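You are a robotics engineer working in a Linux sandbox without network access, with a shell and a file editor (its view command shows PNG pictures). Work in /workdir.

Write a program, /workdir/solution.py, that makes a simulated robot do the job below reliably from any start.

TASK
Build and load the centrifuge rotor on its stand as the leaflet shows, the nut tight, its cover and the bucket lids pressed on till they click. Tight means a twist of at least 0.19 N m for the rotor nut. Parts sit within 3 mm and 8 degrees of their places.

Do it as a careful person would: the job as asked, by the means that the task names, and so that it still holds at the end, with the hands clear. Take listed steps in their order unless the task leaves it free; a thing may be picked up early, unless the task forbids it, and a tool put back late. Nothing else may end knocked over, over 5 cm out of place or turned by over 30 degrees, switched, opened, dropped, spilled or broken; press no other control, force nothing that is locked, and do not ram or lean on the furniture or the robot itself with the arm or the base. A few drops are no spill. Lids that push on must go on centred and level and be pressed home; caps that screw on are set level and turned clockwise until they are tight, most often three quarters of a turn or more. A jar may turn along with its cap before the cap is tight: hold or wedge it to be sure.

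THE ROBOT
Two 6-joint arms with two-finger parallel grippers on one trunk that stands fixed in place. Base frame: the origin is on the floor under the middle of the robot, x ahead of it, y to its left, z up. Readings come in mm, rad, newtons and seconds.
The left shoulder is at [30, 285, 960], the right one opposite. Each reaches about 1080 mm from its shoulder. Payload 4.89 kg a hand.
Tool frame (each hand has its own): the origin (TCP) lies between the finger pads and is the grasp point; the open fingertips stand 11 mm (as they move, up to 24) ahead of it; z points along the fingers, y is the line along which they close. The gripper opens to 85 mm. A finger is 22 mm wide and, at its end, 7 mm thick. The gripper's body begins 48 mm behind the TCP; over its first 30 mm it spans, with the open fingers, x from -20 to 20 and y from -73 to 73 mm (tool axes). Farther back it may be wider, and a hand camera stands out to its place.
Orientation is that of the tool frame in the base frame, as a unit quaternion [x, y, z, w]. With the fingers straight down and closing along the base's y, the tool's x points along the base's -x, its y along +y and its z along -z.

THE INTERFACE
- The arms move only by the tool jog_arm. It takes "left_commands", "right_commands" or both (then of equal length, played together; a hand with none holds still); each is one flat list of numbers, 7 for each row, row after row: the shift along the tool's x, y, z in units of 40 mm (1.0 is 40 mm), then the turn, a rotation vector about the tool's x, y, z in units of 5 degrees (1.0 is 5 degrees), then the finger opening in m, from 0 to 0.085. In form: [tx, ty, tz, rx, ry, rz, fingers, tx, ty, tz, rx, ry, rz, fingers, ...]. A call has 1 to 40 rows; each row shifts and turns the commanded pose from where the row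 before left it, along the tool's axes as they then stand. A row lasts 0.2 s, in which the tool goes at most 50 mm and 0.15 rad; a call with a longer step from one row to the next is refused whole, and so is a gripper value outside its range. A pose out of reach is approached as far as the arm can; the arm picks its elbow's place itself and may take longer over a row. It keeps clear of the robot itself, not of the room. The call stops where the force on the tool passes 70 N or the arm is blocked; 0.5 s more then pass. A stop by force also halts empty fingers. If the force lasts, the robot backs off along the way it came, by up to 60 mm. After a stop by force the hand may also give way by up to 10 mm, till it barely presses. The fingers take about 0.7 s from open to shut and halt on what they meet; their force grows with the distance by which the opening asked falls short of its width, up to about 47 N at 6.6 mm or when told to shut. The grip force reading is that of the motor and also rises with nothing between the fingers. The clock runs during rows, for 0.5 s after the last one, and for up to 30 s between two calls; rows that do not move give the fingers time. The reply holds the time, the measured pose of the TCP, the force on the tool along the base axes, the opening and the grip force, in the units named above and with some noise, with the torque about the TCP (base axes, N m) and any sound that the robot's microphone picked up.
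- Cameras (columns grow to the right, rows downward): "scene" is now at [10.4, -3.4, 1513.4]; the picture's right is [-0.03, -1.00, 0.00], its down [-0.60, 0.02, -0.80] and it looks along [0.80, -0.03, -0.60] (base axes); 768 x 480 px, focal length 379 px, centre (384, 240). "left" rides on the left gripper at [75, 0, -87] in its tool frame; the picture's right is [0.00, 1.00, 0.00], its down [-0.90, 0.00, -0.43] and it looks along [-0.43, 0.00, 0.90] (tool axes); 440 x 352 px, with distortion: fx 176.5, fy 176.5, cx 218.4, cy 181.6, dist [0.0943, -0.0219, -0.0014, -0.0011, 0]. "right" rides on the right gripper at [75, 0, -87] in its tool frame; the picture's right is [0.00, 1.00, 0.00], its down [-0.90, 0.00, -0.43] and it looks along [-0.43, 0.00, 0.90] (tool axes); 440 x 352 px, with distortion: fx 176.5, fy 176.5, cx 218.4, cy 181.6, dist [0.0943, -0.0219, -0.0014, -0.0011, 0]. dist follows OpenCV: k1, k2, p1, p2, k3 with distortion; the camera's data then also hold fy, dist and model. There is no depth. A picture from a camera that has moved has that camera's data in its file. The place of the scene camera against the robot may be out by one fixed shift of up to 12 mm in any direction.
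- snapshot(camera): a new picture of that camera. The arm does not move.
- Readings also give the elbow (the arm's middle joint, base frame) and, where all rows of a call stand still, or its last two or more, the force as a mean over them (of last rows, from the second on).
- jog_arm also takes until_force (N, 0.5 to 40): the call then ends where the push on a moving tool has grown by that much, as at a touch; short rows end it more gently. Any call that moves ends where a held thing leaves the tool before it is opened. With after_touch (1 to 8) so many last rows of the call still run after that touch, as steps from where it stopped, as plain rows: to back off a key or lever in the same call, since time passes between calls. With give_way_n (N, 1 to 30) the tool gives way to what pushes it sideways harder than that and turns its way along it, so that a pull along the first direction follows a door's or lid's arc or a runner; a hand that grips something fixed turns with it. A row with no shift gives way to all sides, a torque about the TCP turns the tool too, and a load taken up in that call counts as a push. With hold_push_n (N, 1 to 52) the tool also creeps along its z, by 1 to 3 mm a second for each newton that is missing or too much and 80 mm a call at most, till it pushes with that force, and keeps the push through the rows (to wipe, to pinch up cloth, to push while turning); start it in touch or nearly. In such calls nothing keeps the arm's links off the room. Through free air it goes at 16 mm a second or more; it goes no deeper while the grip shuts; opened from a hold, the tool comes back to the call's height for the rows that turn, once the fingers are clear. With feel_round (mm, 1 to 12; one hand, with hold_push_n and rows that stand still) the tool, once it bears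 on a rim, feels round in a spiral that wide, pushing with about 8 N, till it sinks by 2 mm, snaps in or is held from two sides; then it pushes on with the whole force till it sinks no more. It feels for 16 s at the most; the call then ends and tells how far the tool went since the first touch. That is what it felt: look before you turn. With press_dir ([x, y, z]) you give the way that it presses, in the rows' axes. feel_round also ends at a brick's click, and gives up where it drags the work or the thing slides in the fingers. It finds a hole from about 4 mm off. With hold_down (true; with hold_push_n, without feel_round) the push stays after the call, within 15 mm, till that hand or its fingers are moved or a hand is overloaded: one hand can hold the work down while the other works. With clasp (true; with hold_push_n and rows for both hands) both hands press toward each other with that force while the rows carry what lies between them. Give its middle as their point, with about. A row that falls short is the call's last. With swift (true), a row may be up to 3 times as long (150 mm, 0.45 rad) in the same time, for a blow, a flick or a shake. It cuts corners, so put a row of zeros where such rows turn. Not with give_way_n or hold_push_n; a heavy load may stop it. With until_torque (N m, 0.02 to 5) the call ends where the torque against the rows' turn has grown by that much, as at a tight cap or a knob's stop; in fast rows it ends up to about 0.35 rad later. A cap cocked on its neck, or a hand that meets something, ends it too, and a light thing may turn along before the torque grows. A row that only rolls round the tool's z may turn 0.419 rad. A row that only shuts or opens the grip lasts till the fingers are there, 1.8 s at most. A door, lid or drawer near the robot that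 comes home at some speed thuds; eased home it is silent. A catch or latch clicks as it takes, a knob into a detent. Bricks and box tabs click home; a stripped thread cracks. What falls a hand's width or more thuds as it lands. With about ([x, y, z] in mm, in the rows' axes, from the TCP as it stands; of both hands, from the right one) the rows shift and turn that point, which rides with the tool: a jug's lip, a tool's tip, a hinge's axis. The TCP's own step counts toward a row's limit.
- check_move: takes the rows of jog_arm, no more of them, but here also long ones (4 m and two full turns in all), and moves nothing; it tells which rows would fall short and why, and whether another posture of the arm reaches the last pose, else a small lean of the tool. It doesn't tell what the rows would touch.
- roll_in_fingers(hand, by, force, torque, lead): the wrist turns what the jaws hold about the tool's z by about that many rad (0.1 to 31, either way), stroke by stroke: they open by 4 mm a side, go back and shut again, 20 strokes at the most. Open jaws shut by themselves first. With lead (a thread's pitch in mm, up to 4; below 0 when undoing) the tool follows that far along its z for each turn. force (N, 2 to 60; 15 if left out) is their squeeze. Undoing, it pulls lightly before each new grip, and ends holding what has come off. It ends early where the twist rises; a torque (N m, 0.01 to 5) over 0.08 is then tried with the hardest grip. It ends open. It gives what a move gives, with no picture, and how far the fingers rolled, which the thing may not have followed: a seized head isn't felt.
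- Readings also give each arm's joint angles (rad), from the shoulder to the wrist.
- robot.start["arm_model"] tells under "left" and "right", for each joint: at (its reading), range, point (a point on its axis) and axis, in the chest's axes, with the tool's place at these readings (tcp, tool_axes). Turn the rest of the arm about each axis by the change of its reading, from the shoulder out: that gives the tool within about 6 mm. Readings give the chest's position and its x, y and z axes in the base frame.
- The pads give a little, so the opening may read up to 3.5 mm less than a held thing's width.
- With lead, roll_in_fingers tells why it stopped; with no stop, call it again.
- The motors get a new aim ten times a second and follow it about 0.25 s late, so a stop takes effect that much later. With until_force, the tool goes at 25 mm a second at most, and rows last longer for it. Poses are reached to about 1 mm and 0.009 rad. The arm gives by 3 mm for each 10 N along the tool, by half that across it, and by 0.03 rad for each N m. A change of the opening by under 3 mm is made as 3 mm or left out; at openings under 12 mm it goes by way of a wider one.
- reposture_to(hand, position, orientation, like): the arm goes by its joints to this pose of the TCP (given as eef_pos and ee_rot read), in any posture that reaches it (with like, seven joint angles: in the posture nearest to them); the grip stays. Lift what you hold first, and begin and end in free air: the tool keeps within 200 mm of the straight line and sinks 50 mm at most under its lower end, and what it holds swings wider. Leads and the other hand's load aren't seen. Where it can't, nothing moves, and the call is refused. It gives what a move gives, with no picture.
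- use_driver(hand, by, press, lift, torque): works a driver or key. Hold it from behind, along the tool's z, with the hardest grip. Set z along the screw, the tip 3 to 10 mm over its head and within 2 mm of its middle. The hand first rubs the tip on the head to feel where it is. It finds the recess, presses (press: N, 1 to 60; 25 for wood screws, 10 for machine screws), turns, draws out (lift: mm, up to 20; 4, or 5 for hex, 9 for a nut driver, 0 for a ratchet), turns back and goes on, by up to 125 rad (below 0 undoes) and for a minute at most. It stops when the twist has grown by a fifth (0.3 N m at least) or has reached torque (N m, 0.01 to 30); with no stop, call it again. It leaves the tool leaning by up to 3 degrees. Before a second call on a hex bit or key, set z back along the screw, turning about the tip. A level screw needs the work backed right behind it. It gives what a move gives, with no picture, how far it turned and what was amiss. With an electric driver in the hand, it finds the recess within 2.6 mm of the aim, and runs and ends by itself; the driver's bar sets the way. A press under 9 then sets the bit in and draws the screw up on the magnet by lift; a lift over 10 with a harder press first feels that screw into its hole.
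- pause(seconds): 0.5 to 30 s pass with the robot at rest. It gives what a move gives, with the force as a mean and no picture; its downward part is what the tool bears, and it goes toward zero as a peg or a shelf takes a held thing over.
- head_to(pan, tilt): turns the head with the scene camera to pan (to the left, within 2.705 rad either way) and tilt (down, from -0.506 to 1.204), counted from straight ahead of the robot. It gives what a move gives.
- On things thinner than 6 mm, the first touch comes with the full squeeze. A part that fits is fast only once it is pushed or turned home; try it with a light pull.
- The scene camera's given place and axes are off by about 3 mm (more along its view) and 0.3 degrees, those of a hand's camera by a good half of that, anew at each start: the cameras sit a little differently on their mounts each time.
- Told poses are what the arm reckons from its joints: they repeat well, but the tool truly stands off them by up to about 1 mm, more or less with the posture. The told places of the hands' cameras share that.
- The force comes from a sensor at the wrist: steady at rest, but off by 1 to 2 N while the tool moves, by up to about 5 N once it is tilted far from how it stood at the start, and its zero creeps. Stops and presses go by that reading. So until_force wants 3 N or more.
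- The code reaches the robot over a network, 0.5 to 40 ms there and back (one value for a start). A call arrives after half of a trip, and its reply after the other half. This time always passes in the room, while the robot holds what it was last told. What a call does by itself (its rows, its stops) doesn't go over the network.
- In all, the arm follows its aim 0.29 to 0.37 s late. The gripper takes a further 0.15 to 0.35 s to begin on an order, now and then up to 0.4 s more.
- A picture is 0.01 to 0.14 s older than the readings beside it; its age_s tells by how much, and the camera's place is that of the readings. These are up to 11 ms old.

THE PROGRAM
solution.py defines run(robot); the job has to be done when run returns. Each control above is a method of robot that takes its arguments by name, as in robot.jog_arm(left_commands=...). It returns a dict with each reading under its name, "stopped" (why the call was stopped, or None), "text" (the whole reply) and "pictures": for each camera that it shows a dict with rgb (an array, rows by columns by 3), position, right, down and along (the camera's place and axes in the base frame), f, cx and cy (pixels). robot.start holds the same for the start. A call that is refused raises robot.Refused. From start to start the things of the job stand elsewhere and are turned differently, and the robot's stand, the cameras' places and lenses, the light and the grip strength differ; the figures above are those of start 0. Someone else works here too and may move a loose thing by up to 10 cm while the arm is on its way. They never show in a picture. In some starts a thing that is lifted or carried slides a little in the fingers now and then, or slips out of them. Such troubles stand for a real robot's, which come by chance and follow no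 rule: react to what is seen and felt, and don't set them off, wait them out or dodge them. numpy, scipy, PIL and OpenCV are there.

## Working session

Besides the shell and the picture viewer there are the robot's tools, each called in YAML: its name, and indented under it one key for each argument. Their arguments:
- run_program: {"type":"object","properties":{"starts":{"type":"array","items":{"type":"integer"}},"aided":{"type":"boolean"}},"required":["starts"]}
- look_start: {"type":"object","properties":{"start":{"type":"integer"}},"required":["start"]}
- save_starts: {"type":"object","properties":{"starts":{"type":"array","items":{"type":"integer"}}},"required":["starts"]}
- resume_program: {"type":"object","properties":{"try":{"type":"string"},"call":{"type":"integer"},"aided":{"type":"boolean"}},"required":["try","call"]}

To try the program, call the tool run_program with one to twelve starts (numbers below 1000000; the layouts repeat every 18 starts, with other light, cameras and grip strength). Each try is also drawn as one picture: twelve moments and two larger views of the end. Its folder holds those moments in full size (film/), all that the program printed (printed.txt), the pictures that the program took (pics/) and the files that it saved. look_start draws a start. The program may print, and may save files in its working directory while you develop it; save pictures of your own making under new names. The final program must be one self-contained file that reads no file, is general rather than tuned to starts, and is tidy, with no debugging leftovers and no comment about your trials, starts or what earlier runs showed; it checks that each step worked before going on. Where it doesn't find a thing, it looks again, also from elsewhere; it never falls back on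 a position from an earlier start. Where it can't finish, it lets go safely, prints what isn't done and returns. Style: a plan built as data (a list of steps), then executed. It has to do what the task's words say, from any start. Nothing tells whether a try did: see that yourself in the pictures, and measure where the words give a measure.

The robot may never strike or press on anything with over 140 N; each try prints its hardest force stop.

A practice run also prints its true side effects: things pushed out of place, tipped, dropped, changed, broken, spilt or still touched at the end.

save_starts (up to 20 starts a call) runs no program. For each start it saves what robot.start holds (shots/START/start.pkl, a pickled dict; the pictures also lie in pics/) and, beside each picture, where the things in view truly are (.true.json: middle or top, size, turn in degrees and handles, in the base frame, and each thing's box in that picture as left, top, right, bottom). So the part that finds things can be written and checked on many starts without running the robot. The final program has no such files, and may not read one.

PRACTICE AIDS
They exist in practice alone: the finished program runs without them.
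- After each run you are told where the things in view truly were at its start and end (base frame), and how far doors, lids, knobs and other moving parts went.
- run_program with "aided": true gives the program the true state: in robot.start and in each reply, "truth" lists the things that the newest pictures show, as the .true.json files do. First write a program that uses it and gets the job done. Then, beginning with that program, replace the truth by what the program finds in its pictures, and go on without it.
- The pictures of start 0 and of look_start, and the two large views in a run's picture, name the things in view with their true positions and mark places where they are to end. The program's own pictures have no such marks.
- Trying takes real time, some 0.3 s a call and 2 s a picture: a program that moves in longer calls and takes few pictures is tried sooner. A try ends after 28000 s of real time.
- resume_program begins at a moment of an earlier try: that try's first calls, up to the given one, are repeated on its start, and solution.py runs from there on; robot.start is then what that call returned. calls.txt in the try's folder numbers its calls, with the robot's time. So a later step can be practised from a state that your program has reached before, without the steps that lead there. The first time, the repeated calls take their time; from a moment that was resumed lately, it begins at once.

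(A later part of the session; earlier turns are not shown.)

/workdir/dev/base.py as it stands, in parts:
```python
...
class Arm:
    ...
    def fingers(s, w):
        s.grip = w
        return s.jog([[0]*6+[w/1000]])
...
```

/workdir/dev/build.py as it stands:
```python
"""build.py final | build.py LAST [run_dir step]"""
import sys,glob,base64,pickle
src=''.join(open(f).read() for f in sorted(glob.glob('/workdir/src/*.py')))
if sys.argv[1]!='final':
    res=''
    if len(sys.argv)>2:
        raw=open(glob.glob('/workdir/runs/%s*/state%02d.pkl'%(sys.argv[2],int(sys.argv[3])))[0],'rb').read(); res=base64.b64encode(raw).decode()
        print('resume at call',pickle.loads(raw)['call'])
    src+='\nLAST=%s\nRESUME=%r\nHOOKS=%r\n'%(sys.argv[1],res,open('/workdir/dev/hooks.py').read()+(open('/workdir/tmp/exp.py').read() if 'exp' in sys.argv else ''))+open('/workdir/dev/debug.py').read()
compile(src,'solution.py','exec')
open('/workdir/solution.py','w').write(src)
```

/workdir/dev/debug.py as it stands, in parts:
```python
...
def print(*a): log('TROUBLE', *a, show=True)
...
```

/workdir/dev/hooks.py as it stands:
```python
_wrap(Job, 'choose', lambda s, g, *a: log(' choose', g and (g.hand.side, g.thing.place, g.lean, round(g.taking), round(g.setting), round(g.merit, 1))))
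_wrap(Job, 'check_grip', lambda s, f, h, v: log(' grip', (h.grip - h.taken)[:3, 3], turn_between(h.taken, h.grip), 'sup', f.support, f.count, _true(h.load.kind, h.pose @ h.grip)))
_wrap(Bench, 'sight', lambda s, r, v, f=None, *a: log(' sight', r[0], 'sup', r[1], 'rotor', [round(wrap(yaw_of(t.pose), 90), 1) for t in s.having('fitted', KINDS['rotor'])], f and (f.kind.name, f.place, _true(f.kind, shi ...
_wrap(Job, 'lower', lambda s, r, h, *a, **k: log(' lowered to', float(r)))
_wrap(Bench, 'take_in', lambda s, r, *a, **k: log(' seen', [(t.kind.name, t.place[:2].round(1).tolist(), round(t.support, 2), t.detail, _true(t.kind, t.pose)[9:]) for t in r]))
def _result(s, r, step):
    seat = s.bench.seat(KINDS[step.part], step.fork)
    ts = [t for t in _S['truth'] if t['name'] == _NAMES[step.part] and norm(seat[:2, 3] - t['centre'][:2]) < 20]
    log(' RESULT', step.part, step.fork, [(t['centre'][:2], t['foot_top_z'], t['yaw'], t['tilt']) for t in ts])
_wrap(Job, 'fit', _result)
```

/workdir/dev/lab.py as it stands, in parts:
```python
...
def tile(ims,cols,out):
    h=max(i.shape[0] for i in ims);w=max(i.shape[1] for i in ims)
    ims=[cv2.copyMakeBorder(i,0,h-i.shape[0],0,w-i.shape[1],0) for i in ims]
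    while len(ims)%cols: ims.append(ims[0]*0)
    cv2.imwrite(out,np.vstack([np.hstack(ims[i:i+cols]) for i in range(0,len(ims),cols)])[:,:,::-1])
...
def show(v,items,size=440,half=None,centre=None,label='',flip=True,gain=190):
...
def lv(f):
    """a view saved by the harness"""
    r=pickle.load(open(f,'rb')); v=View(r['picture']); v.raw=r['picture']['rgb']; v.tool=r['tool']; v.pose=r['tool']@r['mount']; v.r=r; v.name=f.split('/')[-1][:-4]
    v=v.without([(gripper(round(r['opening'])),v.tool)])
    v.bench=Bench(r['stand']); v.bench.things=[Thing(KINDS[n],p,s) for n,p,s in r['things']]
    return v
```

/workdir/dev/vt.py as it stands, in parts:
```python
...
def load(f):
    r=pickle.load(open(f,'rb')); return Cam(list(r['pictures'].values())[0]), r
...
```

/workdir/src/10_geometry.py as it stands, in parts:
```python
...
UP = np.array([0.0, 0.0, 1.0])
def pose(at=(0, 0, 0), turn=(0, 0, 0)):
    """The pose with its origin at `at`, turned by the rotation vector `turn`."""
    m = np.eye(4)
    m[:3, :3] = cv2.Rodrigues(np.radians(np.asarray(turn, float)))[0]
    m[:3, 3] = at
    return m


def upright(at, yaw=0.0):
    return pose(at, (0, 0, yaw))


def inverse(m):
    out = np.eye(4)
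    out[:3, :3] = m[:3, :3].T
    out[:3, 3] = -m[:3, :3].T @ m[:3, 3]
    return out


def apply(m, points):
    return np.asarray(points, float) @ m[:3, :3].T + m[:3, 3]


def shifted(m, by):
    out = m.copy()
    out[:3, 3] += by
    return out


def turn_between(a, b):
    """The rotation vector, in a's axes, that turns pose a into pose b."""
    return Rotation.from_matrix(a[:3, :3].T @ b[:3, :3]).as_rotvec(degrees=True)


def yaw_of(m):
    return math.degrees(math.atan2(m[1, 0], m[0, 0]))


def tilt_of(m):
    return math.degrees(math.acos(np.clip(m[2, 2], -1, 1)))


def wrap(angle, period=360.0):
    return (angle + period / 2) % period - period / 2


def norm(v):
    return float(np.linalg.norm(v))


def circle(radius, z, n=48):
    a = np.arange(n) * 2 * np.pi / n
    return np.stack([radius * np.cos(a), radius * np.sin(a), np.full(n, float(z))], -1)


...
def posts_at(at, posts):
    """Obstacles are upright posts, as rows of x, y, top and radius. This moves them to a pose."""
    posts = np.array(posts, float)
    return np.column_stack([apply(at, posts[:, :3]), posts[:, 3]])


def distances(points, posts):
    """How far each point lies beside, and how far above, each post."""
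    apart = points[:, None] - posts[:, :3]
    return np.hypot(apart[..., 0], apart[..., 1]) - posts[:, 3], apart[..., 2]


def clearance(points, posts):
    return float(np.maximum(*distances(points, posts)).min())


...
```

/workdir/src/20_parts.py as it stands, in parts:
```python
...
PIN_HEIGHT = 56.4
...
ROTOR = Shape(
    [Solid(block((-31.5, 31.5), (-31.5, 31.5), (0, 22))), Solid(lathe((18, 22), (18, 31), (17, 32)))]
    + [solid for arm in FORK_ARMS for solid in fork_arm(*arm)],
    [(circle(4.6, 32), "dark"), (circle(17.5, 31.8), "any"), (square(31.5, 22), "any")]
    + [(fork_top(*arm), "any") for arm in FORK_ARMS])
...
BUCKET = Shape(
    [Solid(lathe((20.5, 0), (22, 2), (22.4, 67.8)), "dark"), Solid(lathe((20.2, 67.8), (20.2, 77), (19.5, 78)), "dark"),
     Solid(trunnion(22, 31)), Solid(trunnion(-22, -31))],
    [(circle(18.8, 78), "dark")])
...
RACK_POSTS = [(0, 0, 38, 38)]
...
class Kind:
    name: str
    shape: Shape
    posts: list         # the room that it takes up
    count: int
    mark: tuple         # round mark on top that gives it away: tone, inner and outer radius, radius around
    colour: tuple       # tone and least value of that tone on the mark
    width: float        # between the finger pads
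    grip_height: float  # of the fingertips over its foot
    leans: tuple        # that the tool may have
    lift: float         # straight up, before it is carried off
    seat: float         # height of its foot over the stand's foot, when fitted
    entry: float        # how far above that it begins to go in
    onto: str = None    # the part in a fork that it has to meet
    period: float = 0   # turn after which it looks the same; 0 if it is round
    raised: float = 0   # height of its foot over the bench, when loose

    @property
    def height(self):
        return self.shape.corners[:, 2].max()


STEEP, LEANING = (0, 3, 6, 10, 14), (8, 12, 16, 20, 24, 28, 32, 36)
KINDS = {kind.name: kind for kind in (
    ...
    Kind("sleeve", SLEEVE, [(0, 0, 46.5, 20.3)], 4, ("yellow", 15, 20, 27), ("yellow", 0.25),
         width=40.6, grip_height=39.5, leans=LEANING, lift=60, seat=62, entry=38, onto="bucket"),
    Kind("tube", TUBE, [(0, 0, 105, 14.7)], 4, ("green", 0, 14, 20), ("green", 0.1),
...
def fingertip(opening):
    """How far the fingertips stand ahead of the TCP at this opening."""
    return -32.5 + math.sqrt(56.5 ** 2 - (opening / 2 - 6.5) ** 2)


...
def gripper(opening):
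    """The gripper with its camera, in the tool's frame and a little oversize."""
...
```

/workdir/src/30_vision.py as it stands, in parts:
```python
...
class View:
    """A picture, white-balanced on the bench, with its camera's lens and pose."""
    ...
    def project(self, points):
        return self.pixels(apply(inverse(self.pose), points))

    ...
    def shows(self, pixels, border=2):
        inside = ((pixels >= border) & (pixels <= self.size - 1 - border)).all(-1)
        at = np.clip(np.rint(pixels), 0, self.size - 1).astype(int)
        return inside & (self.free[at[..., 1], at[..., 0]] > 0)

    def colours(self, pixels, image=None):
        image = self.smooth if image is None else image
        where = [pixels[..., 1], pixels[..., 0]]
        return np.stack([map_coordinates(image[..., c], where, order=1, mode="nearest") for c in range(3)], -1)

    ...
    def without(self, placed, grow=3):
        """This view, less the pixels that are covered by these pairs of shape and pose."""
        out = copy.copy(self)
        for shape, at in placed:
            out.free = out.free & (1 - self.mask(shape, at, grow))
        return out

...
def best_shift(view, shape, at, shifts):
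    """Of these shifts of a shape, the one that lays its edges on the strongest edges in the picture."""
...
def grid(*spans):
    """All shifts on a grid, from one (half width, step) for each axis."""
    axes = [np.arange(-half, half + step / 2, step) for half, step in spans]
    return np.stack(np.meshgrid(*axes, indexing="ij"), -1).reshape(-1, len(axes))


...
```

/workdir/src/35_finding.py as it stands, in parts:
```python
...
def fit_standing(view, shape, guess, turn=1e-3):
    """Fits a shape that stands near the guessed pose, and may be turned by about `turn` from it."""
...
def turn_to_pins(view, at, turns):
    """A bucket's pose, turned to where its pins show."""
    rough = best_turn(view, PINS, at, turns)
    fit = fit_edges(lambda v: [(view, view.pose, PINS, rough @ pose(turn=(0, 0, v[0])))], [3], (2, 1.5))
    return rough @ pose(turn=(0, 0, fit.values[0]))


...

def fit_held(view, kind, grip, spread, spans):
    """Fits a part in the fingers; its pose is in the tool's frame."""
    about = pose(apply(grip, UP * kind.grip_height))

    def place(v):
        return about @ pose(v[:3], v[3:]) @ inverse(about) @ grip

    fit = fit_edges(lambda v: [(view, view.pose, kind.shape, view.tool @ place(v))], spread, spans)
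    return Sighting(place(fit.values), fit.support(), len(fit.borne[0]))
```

```bash
cd /workdir && grep 'CYCLE\|best\|fell\|tipped\|FAILED' runs/018_start3/log.txt | cut -c1-260
```

```text
[111 403s] best 13.21 [ 952.09 -410.12  899.53] 348.84 16
[119 424s] CYCLE 1 ['[ 0.6 -0.2  0.8] [0.2 0.1 0. ] 0.90 o45.0', '[ 0.6 -0.3  0.8] [0.2 0.1 0. ] 0.91 o45.0']
[130 448s] CYCLE 2 ['[0.6 0.  1.5] [ 0.8  0.2 -0. ] 0.90 o45.0', '[0.5 0.  1.7] [ 0.9  0.1 -0. ] 0.90 o45.0']
[141 473s] CYCLE 3 ['[-0.6 -0.2  1.9] [ 1.1 -0.  -0.1] 0.89 o45.0', '[-0.6 -0.2  1.8] [ 1.  -0.  -0.1] 0.89 o45.0']
[152 497s] CYCLE 4 ['[ 0.2 -0.4  1.8] [ 1.1 -0.1 -0.1] 0.91 o45.0', '[ 0.3 -0.4  1.7] [ 0.9 -0.2 -0.1] 0.92 o45.0']
[163 521s] CYCLE 5 ['[-0.3 -0.1  1.1] [0.2 0.2 0. ] 0.87 o45.0', '[-0.5 -0.1  1.6] [ 0.8  0.1 -0. ] 0.90 o45.0']
[174 547s] CYCLE 6 ['[-0.3 -0.4  1.6] [ 1.1 -0.  -0.1] 0.88 o45.0', '[-0.3 -0.4  1.5] [ 1.  -0.1 -0.1] 0.88 o45.0']
[185 567s] CYCLE 7 ['[ 0.2 -0.1  1.4] [ 0.6  0.2 -0. ] 0.88 o45.0', 'LOST']
[188 572s] fell {'name': 'rotor bucket', 'centre': [724.0, -589.0, 923.0], 'size': [45.0, 62.0, 78.0], 'yaw': -26.0, 'tilt': 90, 'foot_top_z': [889.0, 956.0]}
[188 572s] best 13.20 [ 964.76 -197.06  899.46] 378.33 20
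[196 591s] CYCLE 8 ['[0.7 0.2 1.1] [0.4 0.1 0.1] 0.93 o45.0', '[0.7 0.2 1. ] [0.4 0.1 0.1] 0.92 o45.0']
[207 615s] CYCLE 9 ['[-0.3  0.3  1. ] [0.2 0.  0. ] 0.90 o45.0', '[-0.3  0.3  1. ] [0.2 0.1 0. ] 0.90 o45.0']
[218 640s] CYCLE 10 ['[0.2 0.8 1.1] [0.4 0.1 0. ] 0.91 o45.0', '[0.2 0.8 1.2] [0.4 0.1 0. ] 0.91 o45.0']
[229 664s] CYCLE 11 ['[-0.4  0.1  1.5] [0.6 0.1 0. ] 0.91 o45.0', '[-0.4  0.1  1.4] [0.5 0.1 0. ] 0.90 o45.0']
[240 689s] CYCLE 12 ['[-0.   0.   1.1] [0.2 0.  0. ] 0.96 o45.0', '[-0.  -0.   1.1] [0.2 0.  0. ] 0.96 o45.0']
[251 713s] CYCLE 13 ['[-0.1 -0.2  1. ] [0.3 0.2 0.1] 0.91 o45.0', '[-0.1 -0.2  1.1] [0.3 0.2 0.1] 0.91 o45.0']
[262 738s] CYCLE 14 ['[-0.2 -0.1  1.3] [0.3 0.1 0.1] 0.92 o45.0', '[-0.2 -0.1  1.3] [0.3 0.1 0.1] 0.91 o45.0']
[273 763s] CYCLE 15 ['[ 0.  -0.4  1.4] [0.7 0.2 0.1] 0.92 o45.0', '[ 0.  -0.4  1.3] [0.7 0.1 0.1] 0.91 o45.0']
[282 778s] CYCLE 16 ['LOST']
[285 781s] fell {'name': 'rotor bucket', 'centre': [962.0, -200.0, 939.0], 'size': [45.0, 62.0, 78.0], 'yaw': -61.0, 'tilt': 0, 'foot_top_z': [900.0, 978.0]}
```

```bash
cd /workdir && python3 dev/build.py 5 016_start6 4 exp; python3 - <<'E'
import pickle,numpy as np
r=pickle.load(open('shots/0/start.pkl','rb'))
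for s in ('left','right'):
    m=r['arm_model'][s]
    for k,v in m.items(): print(s,k,np.round(v,2).tolist())
E
```

```text
resume at call 105
left at [0.22, -0.16, 0.0, 1.44, 1.28, 1.57, 0.22]
left range [[-2.97, 2.97], [-1.66, 1.95], [0.0, 0.0], [0.03, 2.86], [-1.15, 4.76], [-2.97, 2.97], [-3.05, 3.05]]
left point [[60.0, 420.0, 0.0], [30.4, 285.2, 0.0], [30.4, 285.2, 0.0], [-7.5, 427.7, 419.6], [358.8, 347.3, 533.6], [331.6, 223.2, 533.6], [429.3, 201.8, 433.6]]
left axis [[0.0, 0.0, -1.0], [0.21, 0.98, 0.0], [0.0, 0.0, 0.0], [0.21, 0.98, 0.0], [-0.21, -0.98, 0.0], [0.98, -0.21, 0.0], [-0.0, 0.0, 1.0]]Traceback (most recent call last):
  File "<stdin>", line 5, in <module>
    return _wrapfunc(a, 'round', decimals=decimals, out=out)
    return _wrapit(obj, method, *args, **kwds)
    result = getattr(arr, method)(*args, **kwds)
numpy._core._exceptions._UFuncOutputCastingError: Cannot cast ufunc 'multiply' output from dtype('float64') to dtype('bool') with casting rule 'same_kind'
```

resume_program:
  try: "016_start6"
  call: 105
  aided: true

```text
start 6: the program ran to its end; ended at 795 s after 182 calls; force stops 0; side effects: none; picture: runs/019_start6/film.png
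truly, at the start (base frame, mm): centrifuge rotor middle [697.0, 346.0, 916.0], turned -101.0 degrees; clamp washer middle [670.0, 140.0, 903.0], turned -124.0 degrees; rotor bucket middle [865.0, -95.0, 939.0], turned -57.0 degrees; tube sleeve middle [712.0, -121.0, 923.0], turned -66.0 degrees; crude oil tube middle [932.0, 395.0, 956.0], turned -110.0 degrees; rotor bucket middle [859.0, -190.0, 939.0], turned -101.0 degrees; tube sleeve middle [780.0, -230.0, 923.0], turned -88.0 degrees; crude oil tube middle [913.0, 342.0, 956.0], turned -110.0 degrees; rotor bucket middle [868.0, -278.0, 939.0], turned -101.0 degrees; tube sleeve middle [773.0, -297.0, 923.0], turned -58.0 degrees; crude oil tube middle [895.0, 289.0, 956.0], turned -110.0 degrees; rotor bucket middle [982.0, -385.0, 939.0], turned -106.0 degrees; tube sleeve middle [749.0, -412.0, 923.0], turned -65.0 degrees; crude oil tube middle [876.0, 237.0, 956.0], turned -110.0 degrees; rotor nut middle [594.0, 44.0, 910.0], turned -106.0 degrees; nut cover middle [620.0, -18.0, 906.0], turned -89.0 degrees
truly, at the end (base frame, mm): centrifuge rotor middle [820.0, 50.0, 982.0], turned -90.0 degrees; clamp washer middle [819.0, 50.0, 1001.0], turned -143.0 degrees; rotor bucket middle [865.0, -95.0, 939.0], turned -57.0 degrees; tube sleeve middle [712.0, -121.0, 923.0], turned -66.0 degrees; crude oil tube middle [932.0, 395.0, 956.0], turned -110.0 degrees; rotor bucket middle [859.0, -190.0, 939.0], turned -101.0 degrees; tube sleeve middle [780.0, -230.0, 923.0], turned -88.0 degrees; crude oil tube middle [913.0, 342.0, 956.0], turned -110.0 degrees; rotor bucket middle [868.0, -278.0, 939.0], turned -101.0 degrees; tube sleeve middle [773.0, -297.0, 923.0], turned -58.0 degrees; crude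 oil tube middle [895.0, 289.0, 956.0], turned -110.0 degrees; rotor bucket middle [975.0, -382.0, 939.0], turned -97.0 degrees; tube sleeve middle [749.0, -412.0, 923.0], turned -65.0 degrees; crude oil tube middle [876.0, 237.0, 956.0], turned -110.0 degrees; rotor nut middle [820.0, 50.0, 1015.0], turned -95.0 degrees; nut cover middle [820.0, 50.0, 1025.0], turned -79.0 degrees
```

```bash
cd /workdir && grep 'CYCLE\|best\|fell\|tipped\|FAILED' runs/019_start6/log.txt | cut -c1-200
```

```text
[110 398s] best 13.37 [ 983.88 -384.61  898.97] 364.14 20
[118 418s] CYCLE 1 ['[0.3 0.2 0.5] [0.2 0.2 0. ] 0.98 o44.8', '[0.3 0.2 0.6] [0.3 0.2 0. ] 0.97 o44.8']
[129 443s] CYCLE 2 ['[-0.3  0.9  0.8] [0.7 0.2 0. ] 0.97 o44.8', '[-0.2  0.9  0.7] [ 0.6  0.2 -0. ] 0.98 o44.8']
[140 468s] CYCLE 3 ['[0.2 0.8 0.4] [0.5 0.2 0. ] 0.97 o44.8', '[0.3 0.8 0.4] [0.4 0.2 0. ] 0.96 o44.8']
[151 493s] CYCLE 4 ['[0.2 0.2 0.4] [0.4 0.2 0. ] 0.97 o44.8', '[0.1 0.2 0.4] [0.4 0.2 0. ] 0.96 o44.8']
[162 517s] CYCLE 5 ['[ 0.2 -0.7  0.9] [0.8 0.2 0. ] 0.97 o44.4', '[ 0.3 -0.7  0.8] [ 0.7  0.2 -0. ] 0.98 o44.4']
[173 541s] CYCLE 6 ['[-0.5  0.4  0.9] [0.6 0.1 0. ] 0.98 o44.4', '[-0.5  0.4  0.8] [ 0.5  0.  -0. ] 0.96 o44.4']
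[184 566s] CYCLE 7 ['[-0.1  0.4  0.8] [0.7 0.2 0. ] 0.99 o44.4', '[-0.1  0.4  0.9] [0.8 0.2 0. ] 0.99 o44.4']
[195 590s] CYCLE 8 ['[ 0.5 -0.3  1. ] [ 0.8  0.1 -0. ] 0.97 o44.4', '[ 0.5 -0.3 -3.3] [ 1.2  0.2 -0. ] 0.93 o44.0']
[206 614s] CYCLE 9 ['[-0.2 -0.4  0.7] [0.3 0.2 0.1] 0.98 o44.0', '[-0.3 -0.4  0.9] [0.4 0.2 0. ] 0.97 o44.0']
[217 640s] CYCLE 10 ['[0.3 0.6 0.4] [ 0.6 -0.  -0.1] 0.95 o44.0', '[0.3 0.6 0.5] [ 0.8  0.  -0.1] 0.95 o44.0']
[228 664s] CYCLE 11 ['[ 0.2 -1.   0.3] [ 0.4  0.1 -0. ] 0.96 o44.0', '[ 0.1 -1.   0.4] [ 0.5  0.  -0. ] 0.96 o44.0']
[239 688s] CYCLE 12 ['[-0.6 -0.1 -4.8] [ 0.5  0.  -0. ] 0.94 o44.0', '[-0.6 -0.2 -4.7] [ 0.5  0.  -0. ] 0.95 o44.0']
[250 712s] CYCLE 13 ['[-0.2 -0.3  0.8] [0.6 0.1 0. ] 0.96 o44.0', '[-0.2 -0.3  0.7] [ 0.5  0.1 -0. ] 0.98 o44.0']
[261 737s] CYCLE 14 ['[-0.4 -0.3  0.8] [ 0.7  0.  -0.1] 0.96 o44.0', '[-0.3 -0.3  0.6] [ 0.6 -0.1 -0.1] 0.96 o44.0']
[272 761s] CYCLE 15 ['[-0.1 -0.2  0.8] [ 0.7  0.1 -0. ] 0.95 o44.0', '[-0.1 -0.3  0.8] [ 0.7  0.1 -0. ] 0.95 o44.0']
[283 785s] CYCLE 16 ['[-0.4 -0.3  0.4] [ 0.5  0.1 -0. ] 0.97 o44.0', '[-0.4 -0.3  0.3] [ 0.5  0.1 -0. ] 0.96 o44.0']
```

```bash
cd /workdir && cat > tmp/pins.py <<'E'
import sys; sys.path.insert(0,'dev')
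from lab import *
import os
def samples():
    out=[]
    for f in sorted(glob.glob('runs/01[2-9]*/v*.pkl')):
        if f[5:8] in('018','019') and int(f[-8:-4])>135: continue
        r=pickle.load(open(f,'rb'))
        ts=[t for t in r['truth'] or [] if t['name']=='rotor bucket' and t['tilt']<3]
        if not ts: continue
        eye=(r['tool']@r['mount'])[:3,3]
        ts=[t for t in ts if norm(eye-t['centre'])<260 and not(norm(np.array(t['centre'][:2])-[820,50])<80 and t['centre'][2]<970)]
        if not ts: continue
        v=lv(f)
        for t in ts:
            g=upright(np.array(t['centre'])-UP*39,t['yaw'])
            sh,_=best_shift(v,BUCKET,g,grid((3,1),(3,1),(0,1)))
            try: s=fit_standing(v,BUCKET,shifted(g,sh))
            except Exception: continue
            if s.support>.7 and s.count>60:
                e=apply(inverse(s.pose),v.eye); out.append((f,s.pose,wrap(math.degrees(math.atan2(e[1],e[0]))-90,180),norm(e-UP*56)))
    return out
if __name__=='__main__':
    S=samples(); pickle.dump(S,open('tmp/pins.pkl','wb')); print(len(S))
    S.sort(key=lambda s:abs(s[2])); ims=[]
    for f,p,a,d in S[::max(1,len(S)//24)][:24]:
        v=lv(f); c=v.project(apply(p,[0,0,56])); ims.append(show(v,[],size=240,half=176*42/d,centre=c,label='%s %.0f d%.0f'%(f[5:15],a,d)))
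    tile(ims,6,'tmp/a.png')
E
time python3 tmp/pins.py
```

```text
80
real	0m4.308s
user	0m4.123s
sys	0m0.202s
```

View /workdir/tmp/a.png

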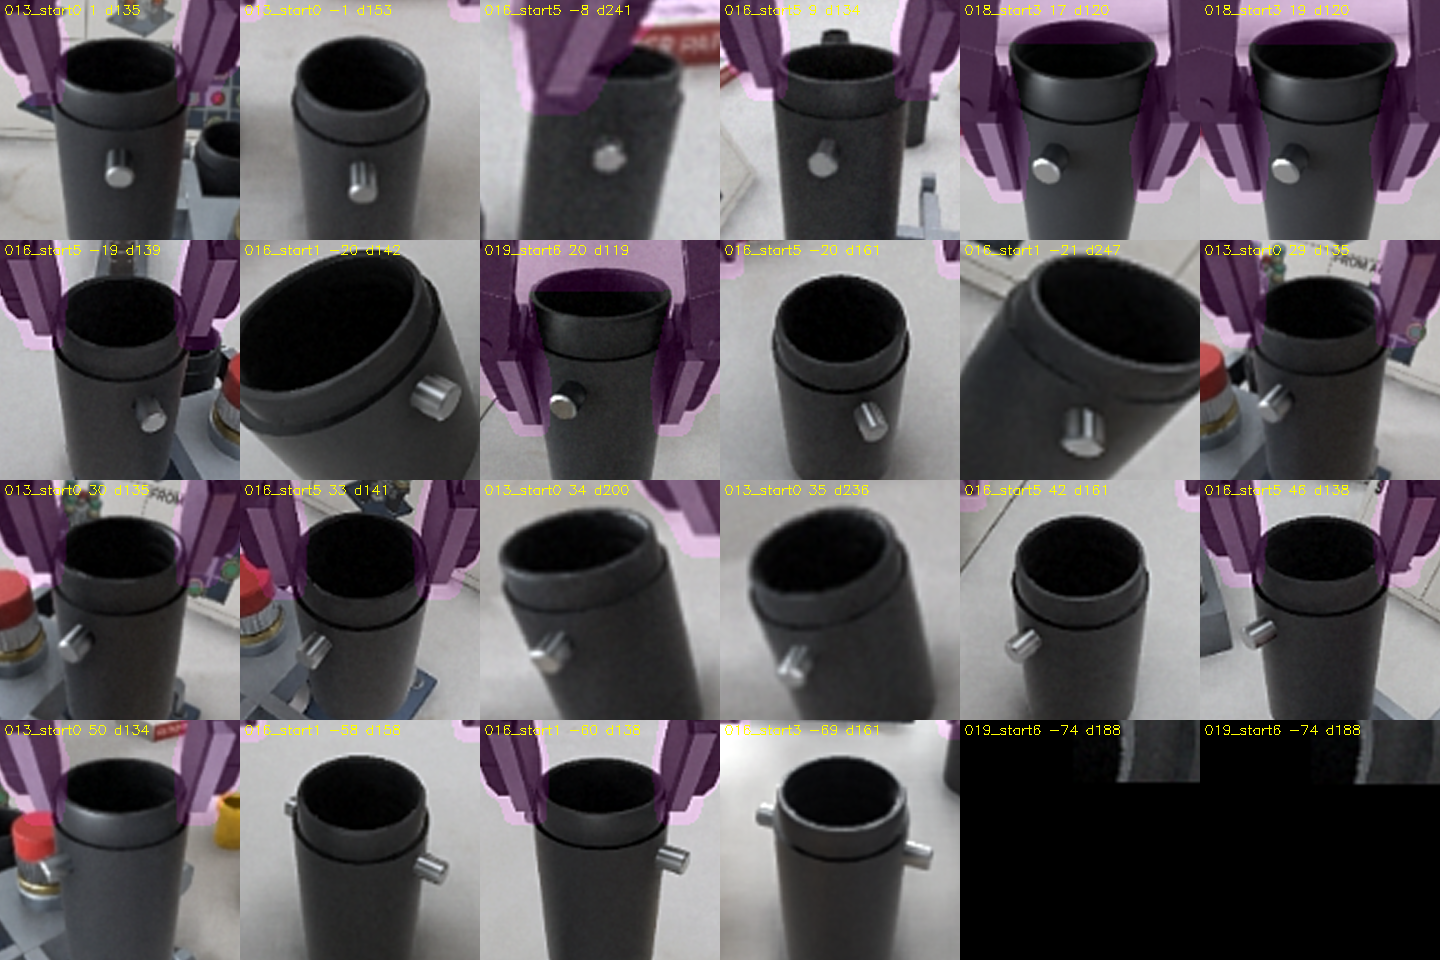

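```bash
cd /workdir && cat > tmp/t.py <<'E'
import sys; sys.path.insert(0,'dev')
from lab import *
S=pickle.load(open('tmp/pins.pkl','rb'))
def turn_to_pin_face(view, at, Y=31, Z=PIN_HEIGHT):
    side = np.sign(apply(inverse(at), view.eye)[1])
    face = np.vstack([circle(r, side * Y, 12)[:, [0, 2, 1]] + UP * Z for r in (1.2, 2.4, 3.2)])
    turns = np.arange(-20, 20.1, 0.25)
    light = np.array([view.colours(view.project(apply(at @ pose(turn=(0, 0, t)), face))).clip(0,0.7).mean() for t in turns])
    weight = (light - (light.max()*.6 + .4*light.min())).clip(0)
    return float(turns @ weight / weight.sum()), light.max()-light.min()
rows=[]
for f,p,a,d in sorted(S,key=lambda s:abs(s[2])):
    v=lv(f)
    if not v.shows(v.project(apply(p,[[0,0,56]]))).all(): continue
    r=wrap(yaw_of(turn_to_pins(v,p,range(0,180,3)))-yaw_of(p),180)
    t,c=turn_to_pin_face(v,p@pose(turn=(0,0,5)))
    rows.append('%s a%4.0f d%3.0f rough %5.1f'%(f[5:8]+f[14]+f[-8:-4],a,d,r)+(' face %5.1f c%.2f'%(t+5,c) if abs(a)<32 else ''))
for i in range(0,len(rows),2): print(' | '.join(rows[i:i+2]))
E
python3 tmp/t.py
```

```text
01300138 a   1 d135 rough  -0.1 face  -0.5 c0.45 | 01650106 a   1 d152 rough  -0.3 face   0.4 c0.37
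01300136 a   1 d135 rough  -0.0 face   0.1 c0.33 | 01300130 a  -1 d153 rough   0.6 face  -0.3 c0.31
01630108 a   6 d222 rough  -1.2 face  -0.4 c0.33 | 01610008 a   7 d189 rough   0.1 face  -0.4 c0.35
01650106 a  -8 d241 rough  -0.1 face  -0.2 c0.40 | 01650112 a   9 d133 rough   0.1 face  -0.1 c0.38
01650114 a   9 d134 rough   0.1 face  -0.4 c0.40 | 01630006 a  -9 d239 rough   0.7 face  -0.2 c0.31
01830135 a  17 d182 rough   0.4 face  -4.6 c0.33 | 01830119 a  17 d120 rough -23.2 face  -0.3 c0.37
01830117 a  18 d119 rough -23.3 face  -0.2 c0.36 | 01830124 a  18 d181 rough  -1.1 face  -4.8 c0.34
01830130 a  19 d120 rough -22.4 face   0.1 c0.39 | 01830128 a  19 d120 rough -22.3 face   0.1 c0.39
01650172 a -19 d138 rough   1.1 face  12.6 c0.34 | 01650174 a -19 d139 rough   1.6 face  11.7 c0.34
01650170 a -19 d139 rough   0.2 face  15.6 c0.47 | 01960127 a  19 d119 rough -27.0 face  -1.2 c0.23
01610105 a -20 d142 rough  -0.1 face  19.5 c0.48 | 01960123 a  20 d180 rough   0.2 face  -8.1 c0.42
01960118 a  20 d119 rough -26.4 face  -1.4 c0.23 | 01960116 a  20 d119 rough -26.5 face  -1.2 c0.22
01960129 a  20 d119 rough -24.0 face  -0.5 c0.24 | 01960112 a  20 d164 rough   0.3 face  -8.6 c0.45
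01650164 a -20 d161 rough  -0.5 face  19.1 c0.50 | 01960134 a  21 d181 rough  -0.5 face  -8.1 c0.45
01610112 a -21 d186 rough  -0.8 face  19.8 c0.40 | 01610006 a -21 d247 rough   0.4 face  14.2 c0.47
01300145 a  27 d157 rough  -2.2 face  -7.2 c0.43 | 01650148 a  29 d167 rough   4.0 face  -8.4 c0.47
01300153 a  29 d135 rough -48.0 face  -6.7 c0.46 | 01830113 a -29 d156 rough  -0.4 face  10.9 c0.32
01300151 a  29 d135 rough  -0.6 face  -7.9 c0.49 | 01300155 a  30 d135 rough  -0.7 face  -5.6 c0.41
01660008 a -31 d179 rough   2.5 face   6.8 c0.39 | 01630108 a -32 d207 rough   3.0 face  16.5 c0.42
01650156 a  33 d141 rough  -0.3 | 01650154 a  33 d140 rough  -0.3
01630111 a  33 d199 rough  -3.0 | 01300130 a  34 d200 rough  -3.1
01630119 a  34 d231 rough  -2.4 | 01630117 a  34 d231 rough  -1.6
01300136 a  35 d236 rough  -3.9 | 01610114 a -41 d216 rough   0.3
01650123 a  42 d161 rough  -0.5 | 01650112 a -45 d210 rough   1.2
01650129 a  46 d138 rough  14.8 | 01650131 a  46 d138 rough  -2.6
01300163 a  48 d156 rough   0.3 | 01650106 a -49 d189 rough  -0.5
01300171 a  50 d134 rough  -2.2 | 01300169 a  50 d134 rough  -2.9
01660006 a -58 d243 rough   5.1 | 01610105 a -58 d158 rough  -1.3
01660107 a -58 d223 rough   3.6 | 01610114 a -59 d138 rough   2.3
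01610112 a -60 d138 rough  -0.1 | 01640006 a -61 d250 rough  -0.0
01300115 a -68 d156 rough   0.8 | 01630111 a -69 d161 rough   0.7
01300121 a -69 d136 rough   2.7 | 01300130 a  72 d248 rough  26.3
01300145 a  77 d199 rough  -2.0 | 01300151 a  79 d236 rough  -2.0
01660117 a -80 d138 rough  -6.9 | 01660115 a -80 d137 rough   7.7
01660107 a -82 d157 rough  -0.1 | 01630129 a -89 d140 rough  -5.4
01630127 a -89 d139 rough   3.9 | 01630121 a  90 d157 rough   2.0/workdir/tmp/t.py:10: RuntimeWarning: invalid value encountered in scalar divide
  return float(turns @ weight / weight.sum()), light.max()-light.min()
```

```bash
cd /workdir && mkdir -p old && cp -r src old/src1 && python3 - <<'E'
import re
def sub(f,a,b,n=1):
    s=open(f).read(); assert a in s,(f,a); open(f,'w').write(s.replace(a,b) if n==0 else s.replace(a,b,n))
f='src/10_geometry.py'
sub(f,'''def distances(points, posts):''','''def posts_under(points):
    """Thin posts that reach up to these points."""
    points = points[np.argsort(-points[:, 2])]
    tops = points[np.unique(np.rint(points[:, :2] / 8), axis=0, return_index=True)[1]]
    return np.column_stack([tops, np.full(len(tops), 5)])


def distances(points, posts):''')
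sub(f,'''def inverse(m):''','''def spun(m, by):
    """The pose, turned about its own z axis."""
    return m @ pose(turn=(0, 0, by))


def inverse(m):''')
sub(f,'''    return float(np.maximum(*distances(points, posts)).min())''','''    return float(np.maximum(*distances(points, posts)).min(initial=math.inf))''')
f='src/20_parts.py'
sub(f,'''    raised: float = 0   # height of its foot over the bench, when loose

    @property
    def height(self):
        return self.shape.corners[:, 2].max()
''','''    raised: float = 0   # height of its foot over the bench, if it stands in a rack
    short: float = -4   # how far above its seat the hand stops lowering it

    @property
    def height(self):
        return self.shape.corners[:, 2].max()

    def resting(self, ground, tilt, yaw=0.0):
        """Its pose with its middle over a place on the ground, and its top tilted toward `yaw`."""
        at = pose(turn=(0, tilt, 0)) @ pose(UP * -self.height / 2)
        return upright(ground - UP * apply(at, self.shape.corners)[:, 2].min(), yaw) @ at

    def lying(self, ground, yaw):
        poses = [self.resting(ground, tilt, yaw) for tilt in range(85, 91)]
        return min(poses, key=lambda at: apply(at, UP * self.height / 2)[2])
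''')
sub(f,'''width=40.6, grip_height=39.5, leans=LEANING, lift=60, seat=62, entry=38, onto="bucket"),''','''width=40.6, grip_height=33, leans=LEANING, lift=60, seat=62, entry=38, onto="bucket", short=6),''')
sub(f,'''STEEP, LEANING = (0, 3, 6, 10, 14), (8, 12, 16, 20, 24, 28, 32, 36)''','''STEEP, LEANING = (0, 3, 6, 10, 14, 18), (8, 12, 16, 20, 24, 28, 32, 36, 40)''')
f='src/35_finding.py'
sub(f,'''def fit_held(view, kind, grip, spread, spans):
    """Fits a part in the fingers; its pose is in the tool's frame."""
    about = pose(apply(grip, UP * kind.grip_height))
''','''def fit_held(view, kind, grip, spread, spans):
    """Fits a part in the fingers; its pose is in the tool's frame."""
    about = pose(UP * fingertip(kind.width))
''')
E
cat > src/40_hand.py <<'E'


# ---------------------------------------------------------------------- arms

FINGERS_DOWN = pose(turn=(0, 180, 0))
CAMERA_IN_TOOL = np.array([75.0, 0.0, -87.0])
OPEN = 85.0
WRIST_RADIUS = 65.0


class Trouble(Exception):
    """Something did not go as it should."""


def tool_pose(at, heading, lean):
    """Fingers down and leaning toward `heading`, closing along a level line."""
    return upright(at, heading) @ pose(turn=(0, -lean, 0)) @ FINGERS_DOWN


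def heading_of(tool):
    return math.degrees(math.atan2(-tool[0, 1], tool[1, 1]))


def lean_of(tool):
    return 180 - tilt_of(tool)


def viewpoint(target, distance, heading, lean, off_axis=10.0):
    """The tool pose whose camera sees the target, `off_axis` degrees further from the fingers."""
    tool = tool_pose((0, 0, 0), heading, lean)
    a = math.radians(25.4 - off_axis)
    return shifted(tool, target - apply(tool, CAMERA_IN_TOOL + distance * np.array([-math.sin(a), 0, math.cos(a)])))


def between(a, b, step, turn):
    """Tool poses from a (left out) to b along a straight line. The heading never swings through the rear."""
    shift, swing = b[:3, 3] - a[:3, 3], heading_of(b) - heading_of(a)
    rest = turn_between(upright((0, 0, 0), swing) @ a, b)
    n = max(1, math.ceil(norm(shift) / step), math.ceil((abs(swing) + norm(rest)) / turn))
    return [upright(a[:3, 3] + shift * k / n, swing * k / n) @ shifted(a, -a[:3, 3]) @ pose(turn=rest * k / n)
            for k in range(1, n + 1)]


class Hand:
    """One arm with its gripper and camera. Moves are reckoned from the measured pose."""

    def __init__(self, robot, side, clicks):
        self.robot, self.side, self.clicks = robot, side, clicks
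        self.mirror = np.array([1, 1 if side == "left" else -1, 1])
        self.shoulder = np.add(robot.start["chest position"], robot.start["arm_model"][side]["point"][0])
        self.home = tool_pose(self.shoulder + self.mirror * [390, 30, 290], 0, 0)
        self.read(robot.start)
        self.mount = inverse(self.pose) @ View(robot.start["pictures"][side]).pose
        self.asked = min(self.opening, OPEN)
        self.load = None

    def read(self, reply):
        self.pose = pose(reply[self.side + "_eef_pos"], Rotation.from_quat(reply[self.side + "_ee_rot"]).as_rotvec(True))
        self.opening = reply[self.side + "_opening"]
        self.force = np.array(reply[self.side + "_wrist_force"])
        self.stopped = reply["stopped"]

    def call(self, control, **arguments):
        reply = getattr(self.robot, control)(**arguments)
        self.read(reply)
        for line in reply["text"].splitlines():
            self.clicks += re.findall(r"snap|pop", line) if line.startswith("heard") else []
        return reply

    @property
    def place(self):
        return self.pose[:3, 3]

    @property
    def parked(self):
        return norm(self.place - self.home[:3, 3]) < 20

    @property
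    def holds(self):
        return self.load and self.opening > self.load.hold.width - 5 and "left the tool" not in (self.stopped or "")

    def posture(self, tool):
        """What the arm has to spare at a pose (mm of stretch, or degrees of a joint), and where its wrist joints are."""
        x, z = tool[:3, 0] * self.mirror, tool[:3, 2] * self.mirror
        wrist = (tool[:3, 3] - self.shoulder) * self.mirror - 242 * z
        out = math.sqrt(max(wrist[0] ** 2 + wrist[1] ** 2 - 134 ** 2, 1.0))
        pan = pose(turn=(0, 0, math.degrees(math.atan2(wrist[1], wrist[0]) + math.atan2(134, out))))[:3, :3]
        x, z = x @ pan, z @ pan
        bend, pitch = math.degrees(math.acos(np.clip(-z[1], -1, 1))), math.atan2(-z[0], -z[2])
        link = 100 * np.array([-math.cos(pitch), 0, math.sin(pitch)])
        stretch = math.hypot(out + link[0], wrist[2] + link[2])
        x = (pose(turn=(-bend, 0, 0)) @ pose(turn=(0, -math.degrees(pitch), 0)))[:3, :3] @ x
        roll = math.degrees(math.atan2(x[2], -x[0]))
        joints = self.shoulder + self.mirror * (wrist + np.array([0 * link, link, link + [0, 134, 0]]) @ pan.T)
        return min(816.5 - stretch, stretch - 300, 170 - abs(roll), 70 - abs(bend - 90)), joints

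    def slack(self, tool):
        return self.posture(tool)[0]

    def within_reach(self, tool):
        """The pose, drawn in toward the shoulder as far as the arm needs it."""
        inward = (self.shoulder - tool[:3, 3]) * [1, 1, 0]
        choices = (shifted(tool, inward / norm(inward) * by) for by in range(0, 150, 2))
        return next((choice for choice in choices if self.slack(choice) >= 3), tool)

    def bearing(self, place):
        return math.degrees(math.atan2(*(place - self.shoulder)[1::-1]))

    def jog(self, poses, still=2, **options):
        """One row to each pose, then rows at rest. Tells whether all of them ran."""
        rows, last = [], self.pose
        for tool in list(poses) + [None] * still:
            tool = last if tool is None else tool
            rows.append([*(inverse(last) @ tool)[:3, 3] / 40, *turn_between(last, tool) / 5, self.asked / 1000])
            last = tool
        for first in range(0, len(rows), 40):
            flat = [float(v) for row in rows[first:first + 40] for v in row]
            self.call("jog_arm", **{self.side + "_commands": flat}, **options)
            if self.load and not self.holds:
                raise Trouble("it has slipped out of the fingers")
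            if self.stopped:
                return False
        return True

    def move(self, *waypoints, step=35.0, turn=6.0, still=2, **options):
        poses = [self.pose]
        for waypoint in waypoints:
            poses += between(poses[-1], waypoint, step, turn)
        return self.jog(poses[1:], still, **options)

    def rise(self, by, step=8.0):
        self.move(self.within_reach(shifted(self.pose, UP * by)), step=step)

    def trim(self, goal):
        """Takes out what the arm is left off its goal in free air."""
        for _ in range(2):
            if norm(goal[:3, 3] - self.place) > 0.8 or norm(turn_between(self.pose, goal)) > 0.5:
                self.move(goal, step=5)

    def push_down(self, force, rows=10, **options):
        self.jog([], rows, hold_push_n=force, press_dir=[float(v) for v in -self.pose[2, :3]], **options)

    def set_fingers(self, opening):
        self.asked = float(np.clip(opening, 0, OPEN))
        self.jog([], still=1)

    def look(self):
        view = View(self.call("snapshot", camera=self.side)["pictures"][self.side])
        view.pose = self.pose @ self.mount
        view.tool = self.pose
        return view.without([(gripper(round(self.opening)), self.pose)])
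E
cat > src/45_holds.py <<'E'


# ------------------------------------------------------------- holding parts

@dataclass(frozen=True, eq=False)
class Hold:
    """A way to hold a part: the tool's pose in the part's frame, and the width between the pads."""
    tool: np.ndarray
    width: float

    @property
    def opening(self):
        """With this the fingers pass over the part."""
        return min(OPEN, round(self.width) + 16)


def end_hold(end, width, height, lean):
    """From one end, with the fingertips `height` short of the other and the part's axis running through the pads."""
    across = math.copysign(min(abs(lean) / 3, width / 5.5), lean)
    height += (11 - abs(across)) * math.sin(math.radians(abs(lean)))
    return Hold(end @ tool_pose(UP * height, 0, lean) @ pose((-across, 0, -fingertip(width))), width)


def top_holds(kind, leans):
    return [end_hold(np.eye(4), kind.width, kind.grip_height, lean) for lean in leans]


def all_holds(kind):
    """From the top, from the foot and from the side, for a part that has to be moved or turned over first."""
    if kind.shape is ROTOR:
        return top_holds(kind, kind.leans)
    foot = kind.shape.corners[kind.shape.corners[:, 2] <= 20]
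    width = 2 * np.hypot(foot[:, 0], foot[:, 1]).max()
    leans = (-58, -52, -46, -30, -15, 0, 15, 30, 36, 42)
    return (top_holds(kind, leans)
            + [end_hold(pose(UP * kind.height, (0, 180, 0)), width, max(kind.height - 20, 2), lean) for lean in leans]
            + [Hold(tool_pose(UP * min(kind.height / 2, 25), 0, lean) @ pose(UP * (7 - fingertip(width))), width)
               for lean in (-110, -90, -70, 70, 90, 110)])


@dataclass(eq=False)
class Thing:
    kind: Kind
    pose: np.ndarray
    state: str = "loose"  # or "held", or "fitted"
    detail: int = 0       # edge points in the best picture of it
    support: float = 0    # the share of them that fitted

    @property
    def place(self):
        return self.pose[:3, 3]

    @property
    def middle(self):
        return apply(self.pose, UP * self.kind.height / 2)

    @property
    def stands(self):
        return tilt_of(self.pose) < 20

    @property
    def points(self):
        return apply(self.pose, self.kind.shape.surface)

    @property
    def posts(self):
        if not self.stands:
            return posts_under(self.points)
        return posts_at(self.pose, self.kind.posts + RACK_POSTS * bool(self.kind.raised and self.state == "loose"))


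@dataclass(eq=False)
class Move:
    """How a hand takes a thing and brings it to a goal."""
    hand: Hand
    thing: Thing
    hold: Hold
    spin: float         # of the hold about the thing's axis
    goal: np.ndarray
    setting: np.ndarray  # the tool's pose at the goal
    merit: float
    grip: np.ndarray = None   # the thing's pose in the tool's frame, as last seen
    taken: np.ndarray = None  # the same, as seen just after it was lifted or had slid

    @property
    def taking(self):
        return spun(self.thing.pose, self.spin) @ self.hold.tool
E
```

```text
(no output)
```

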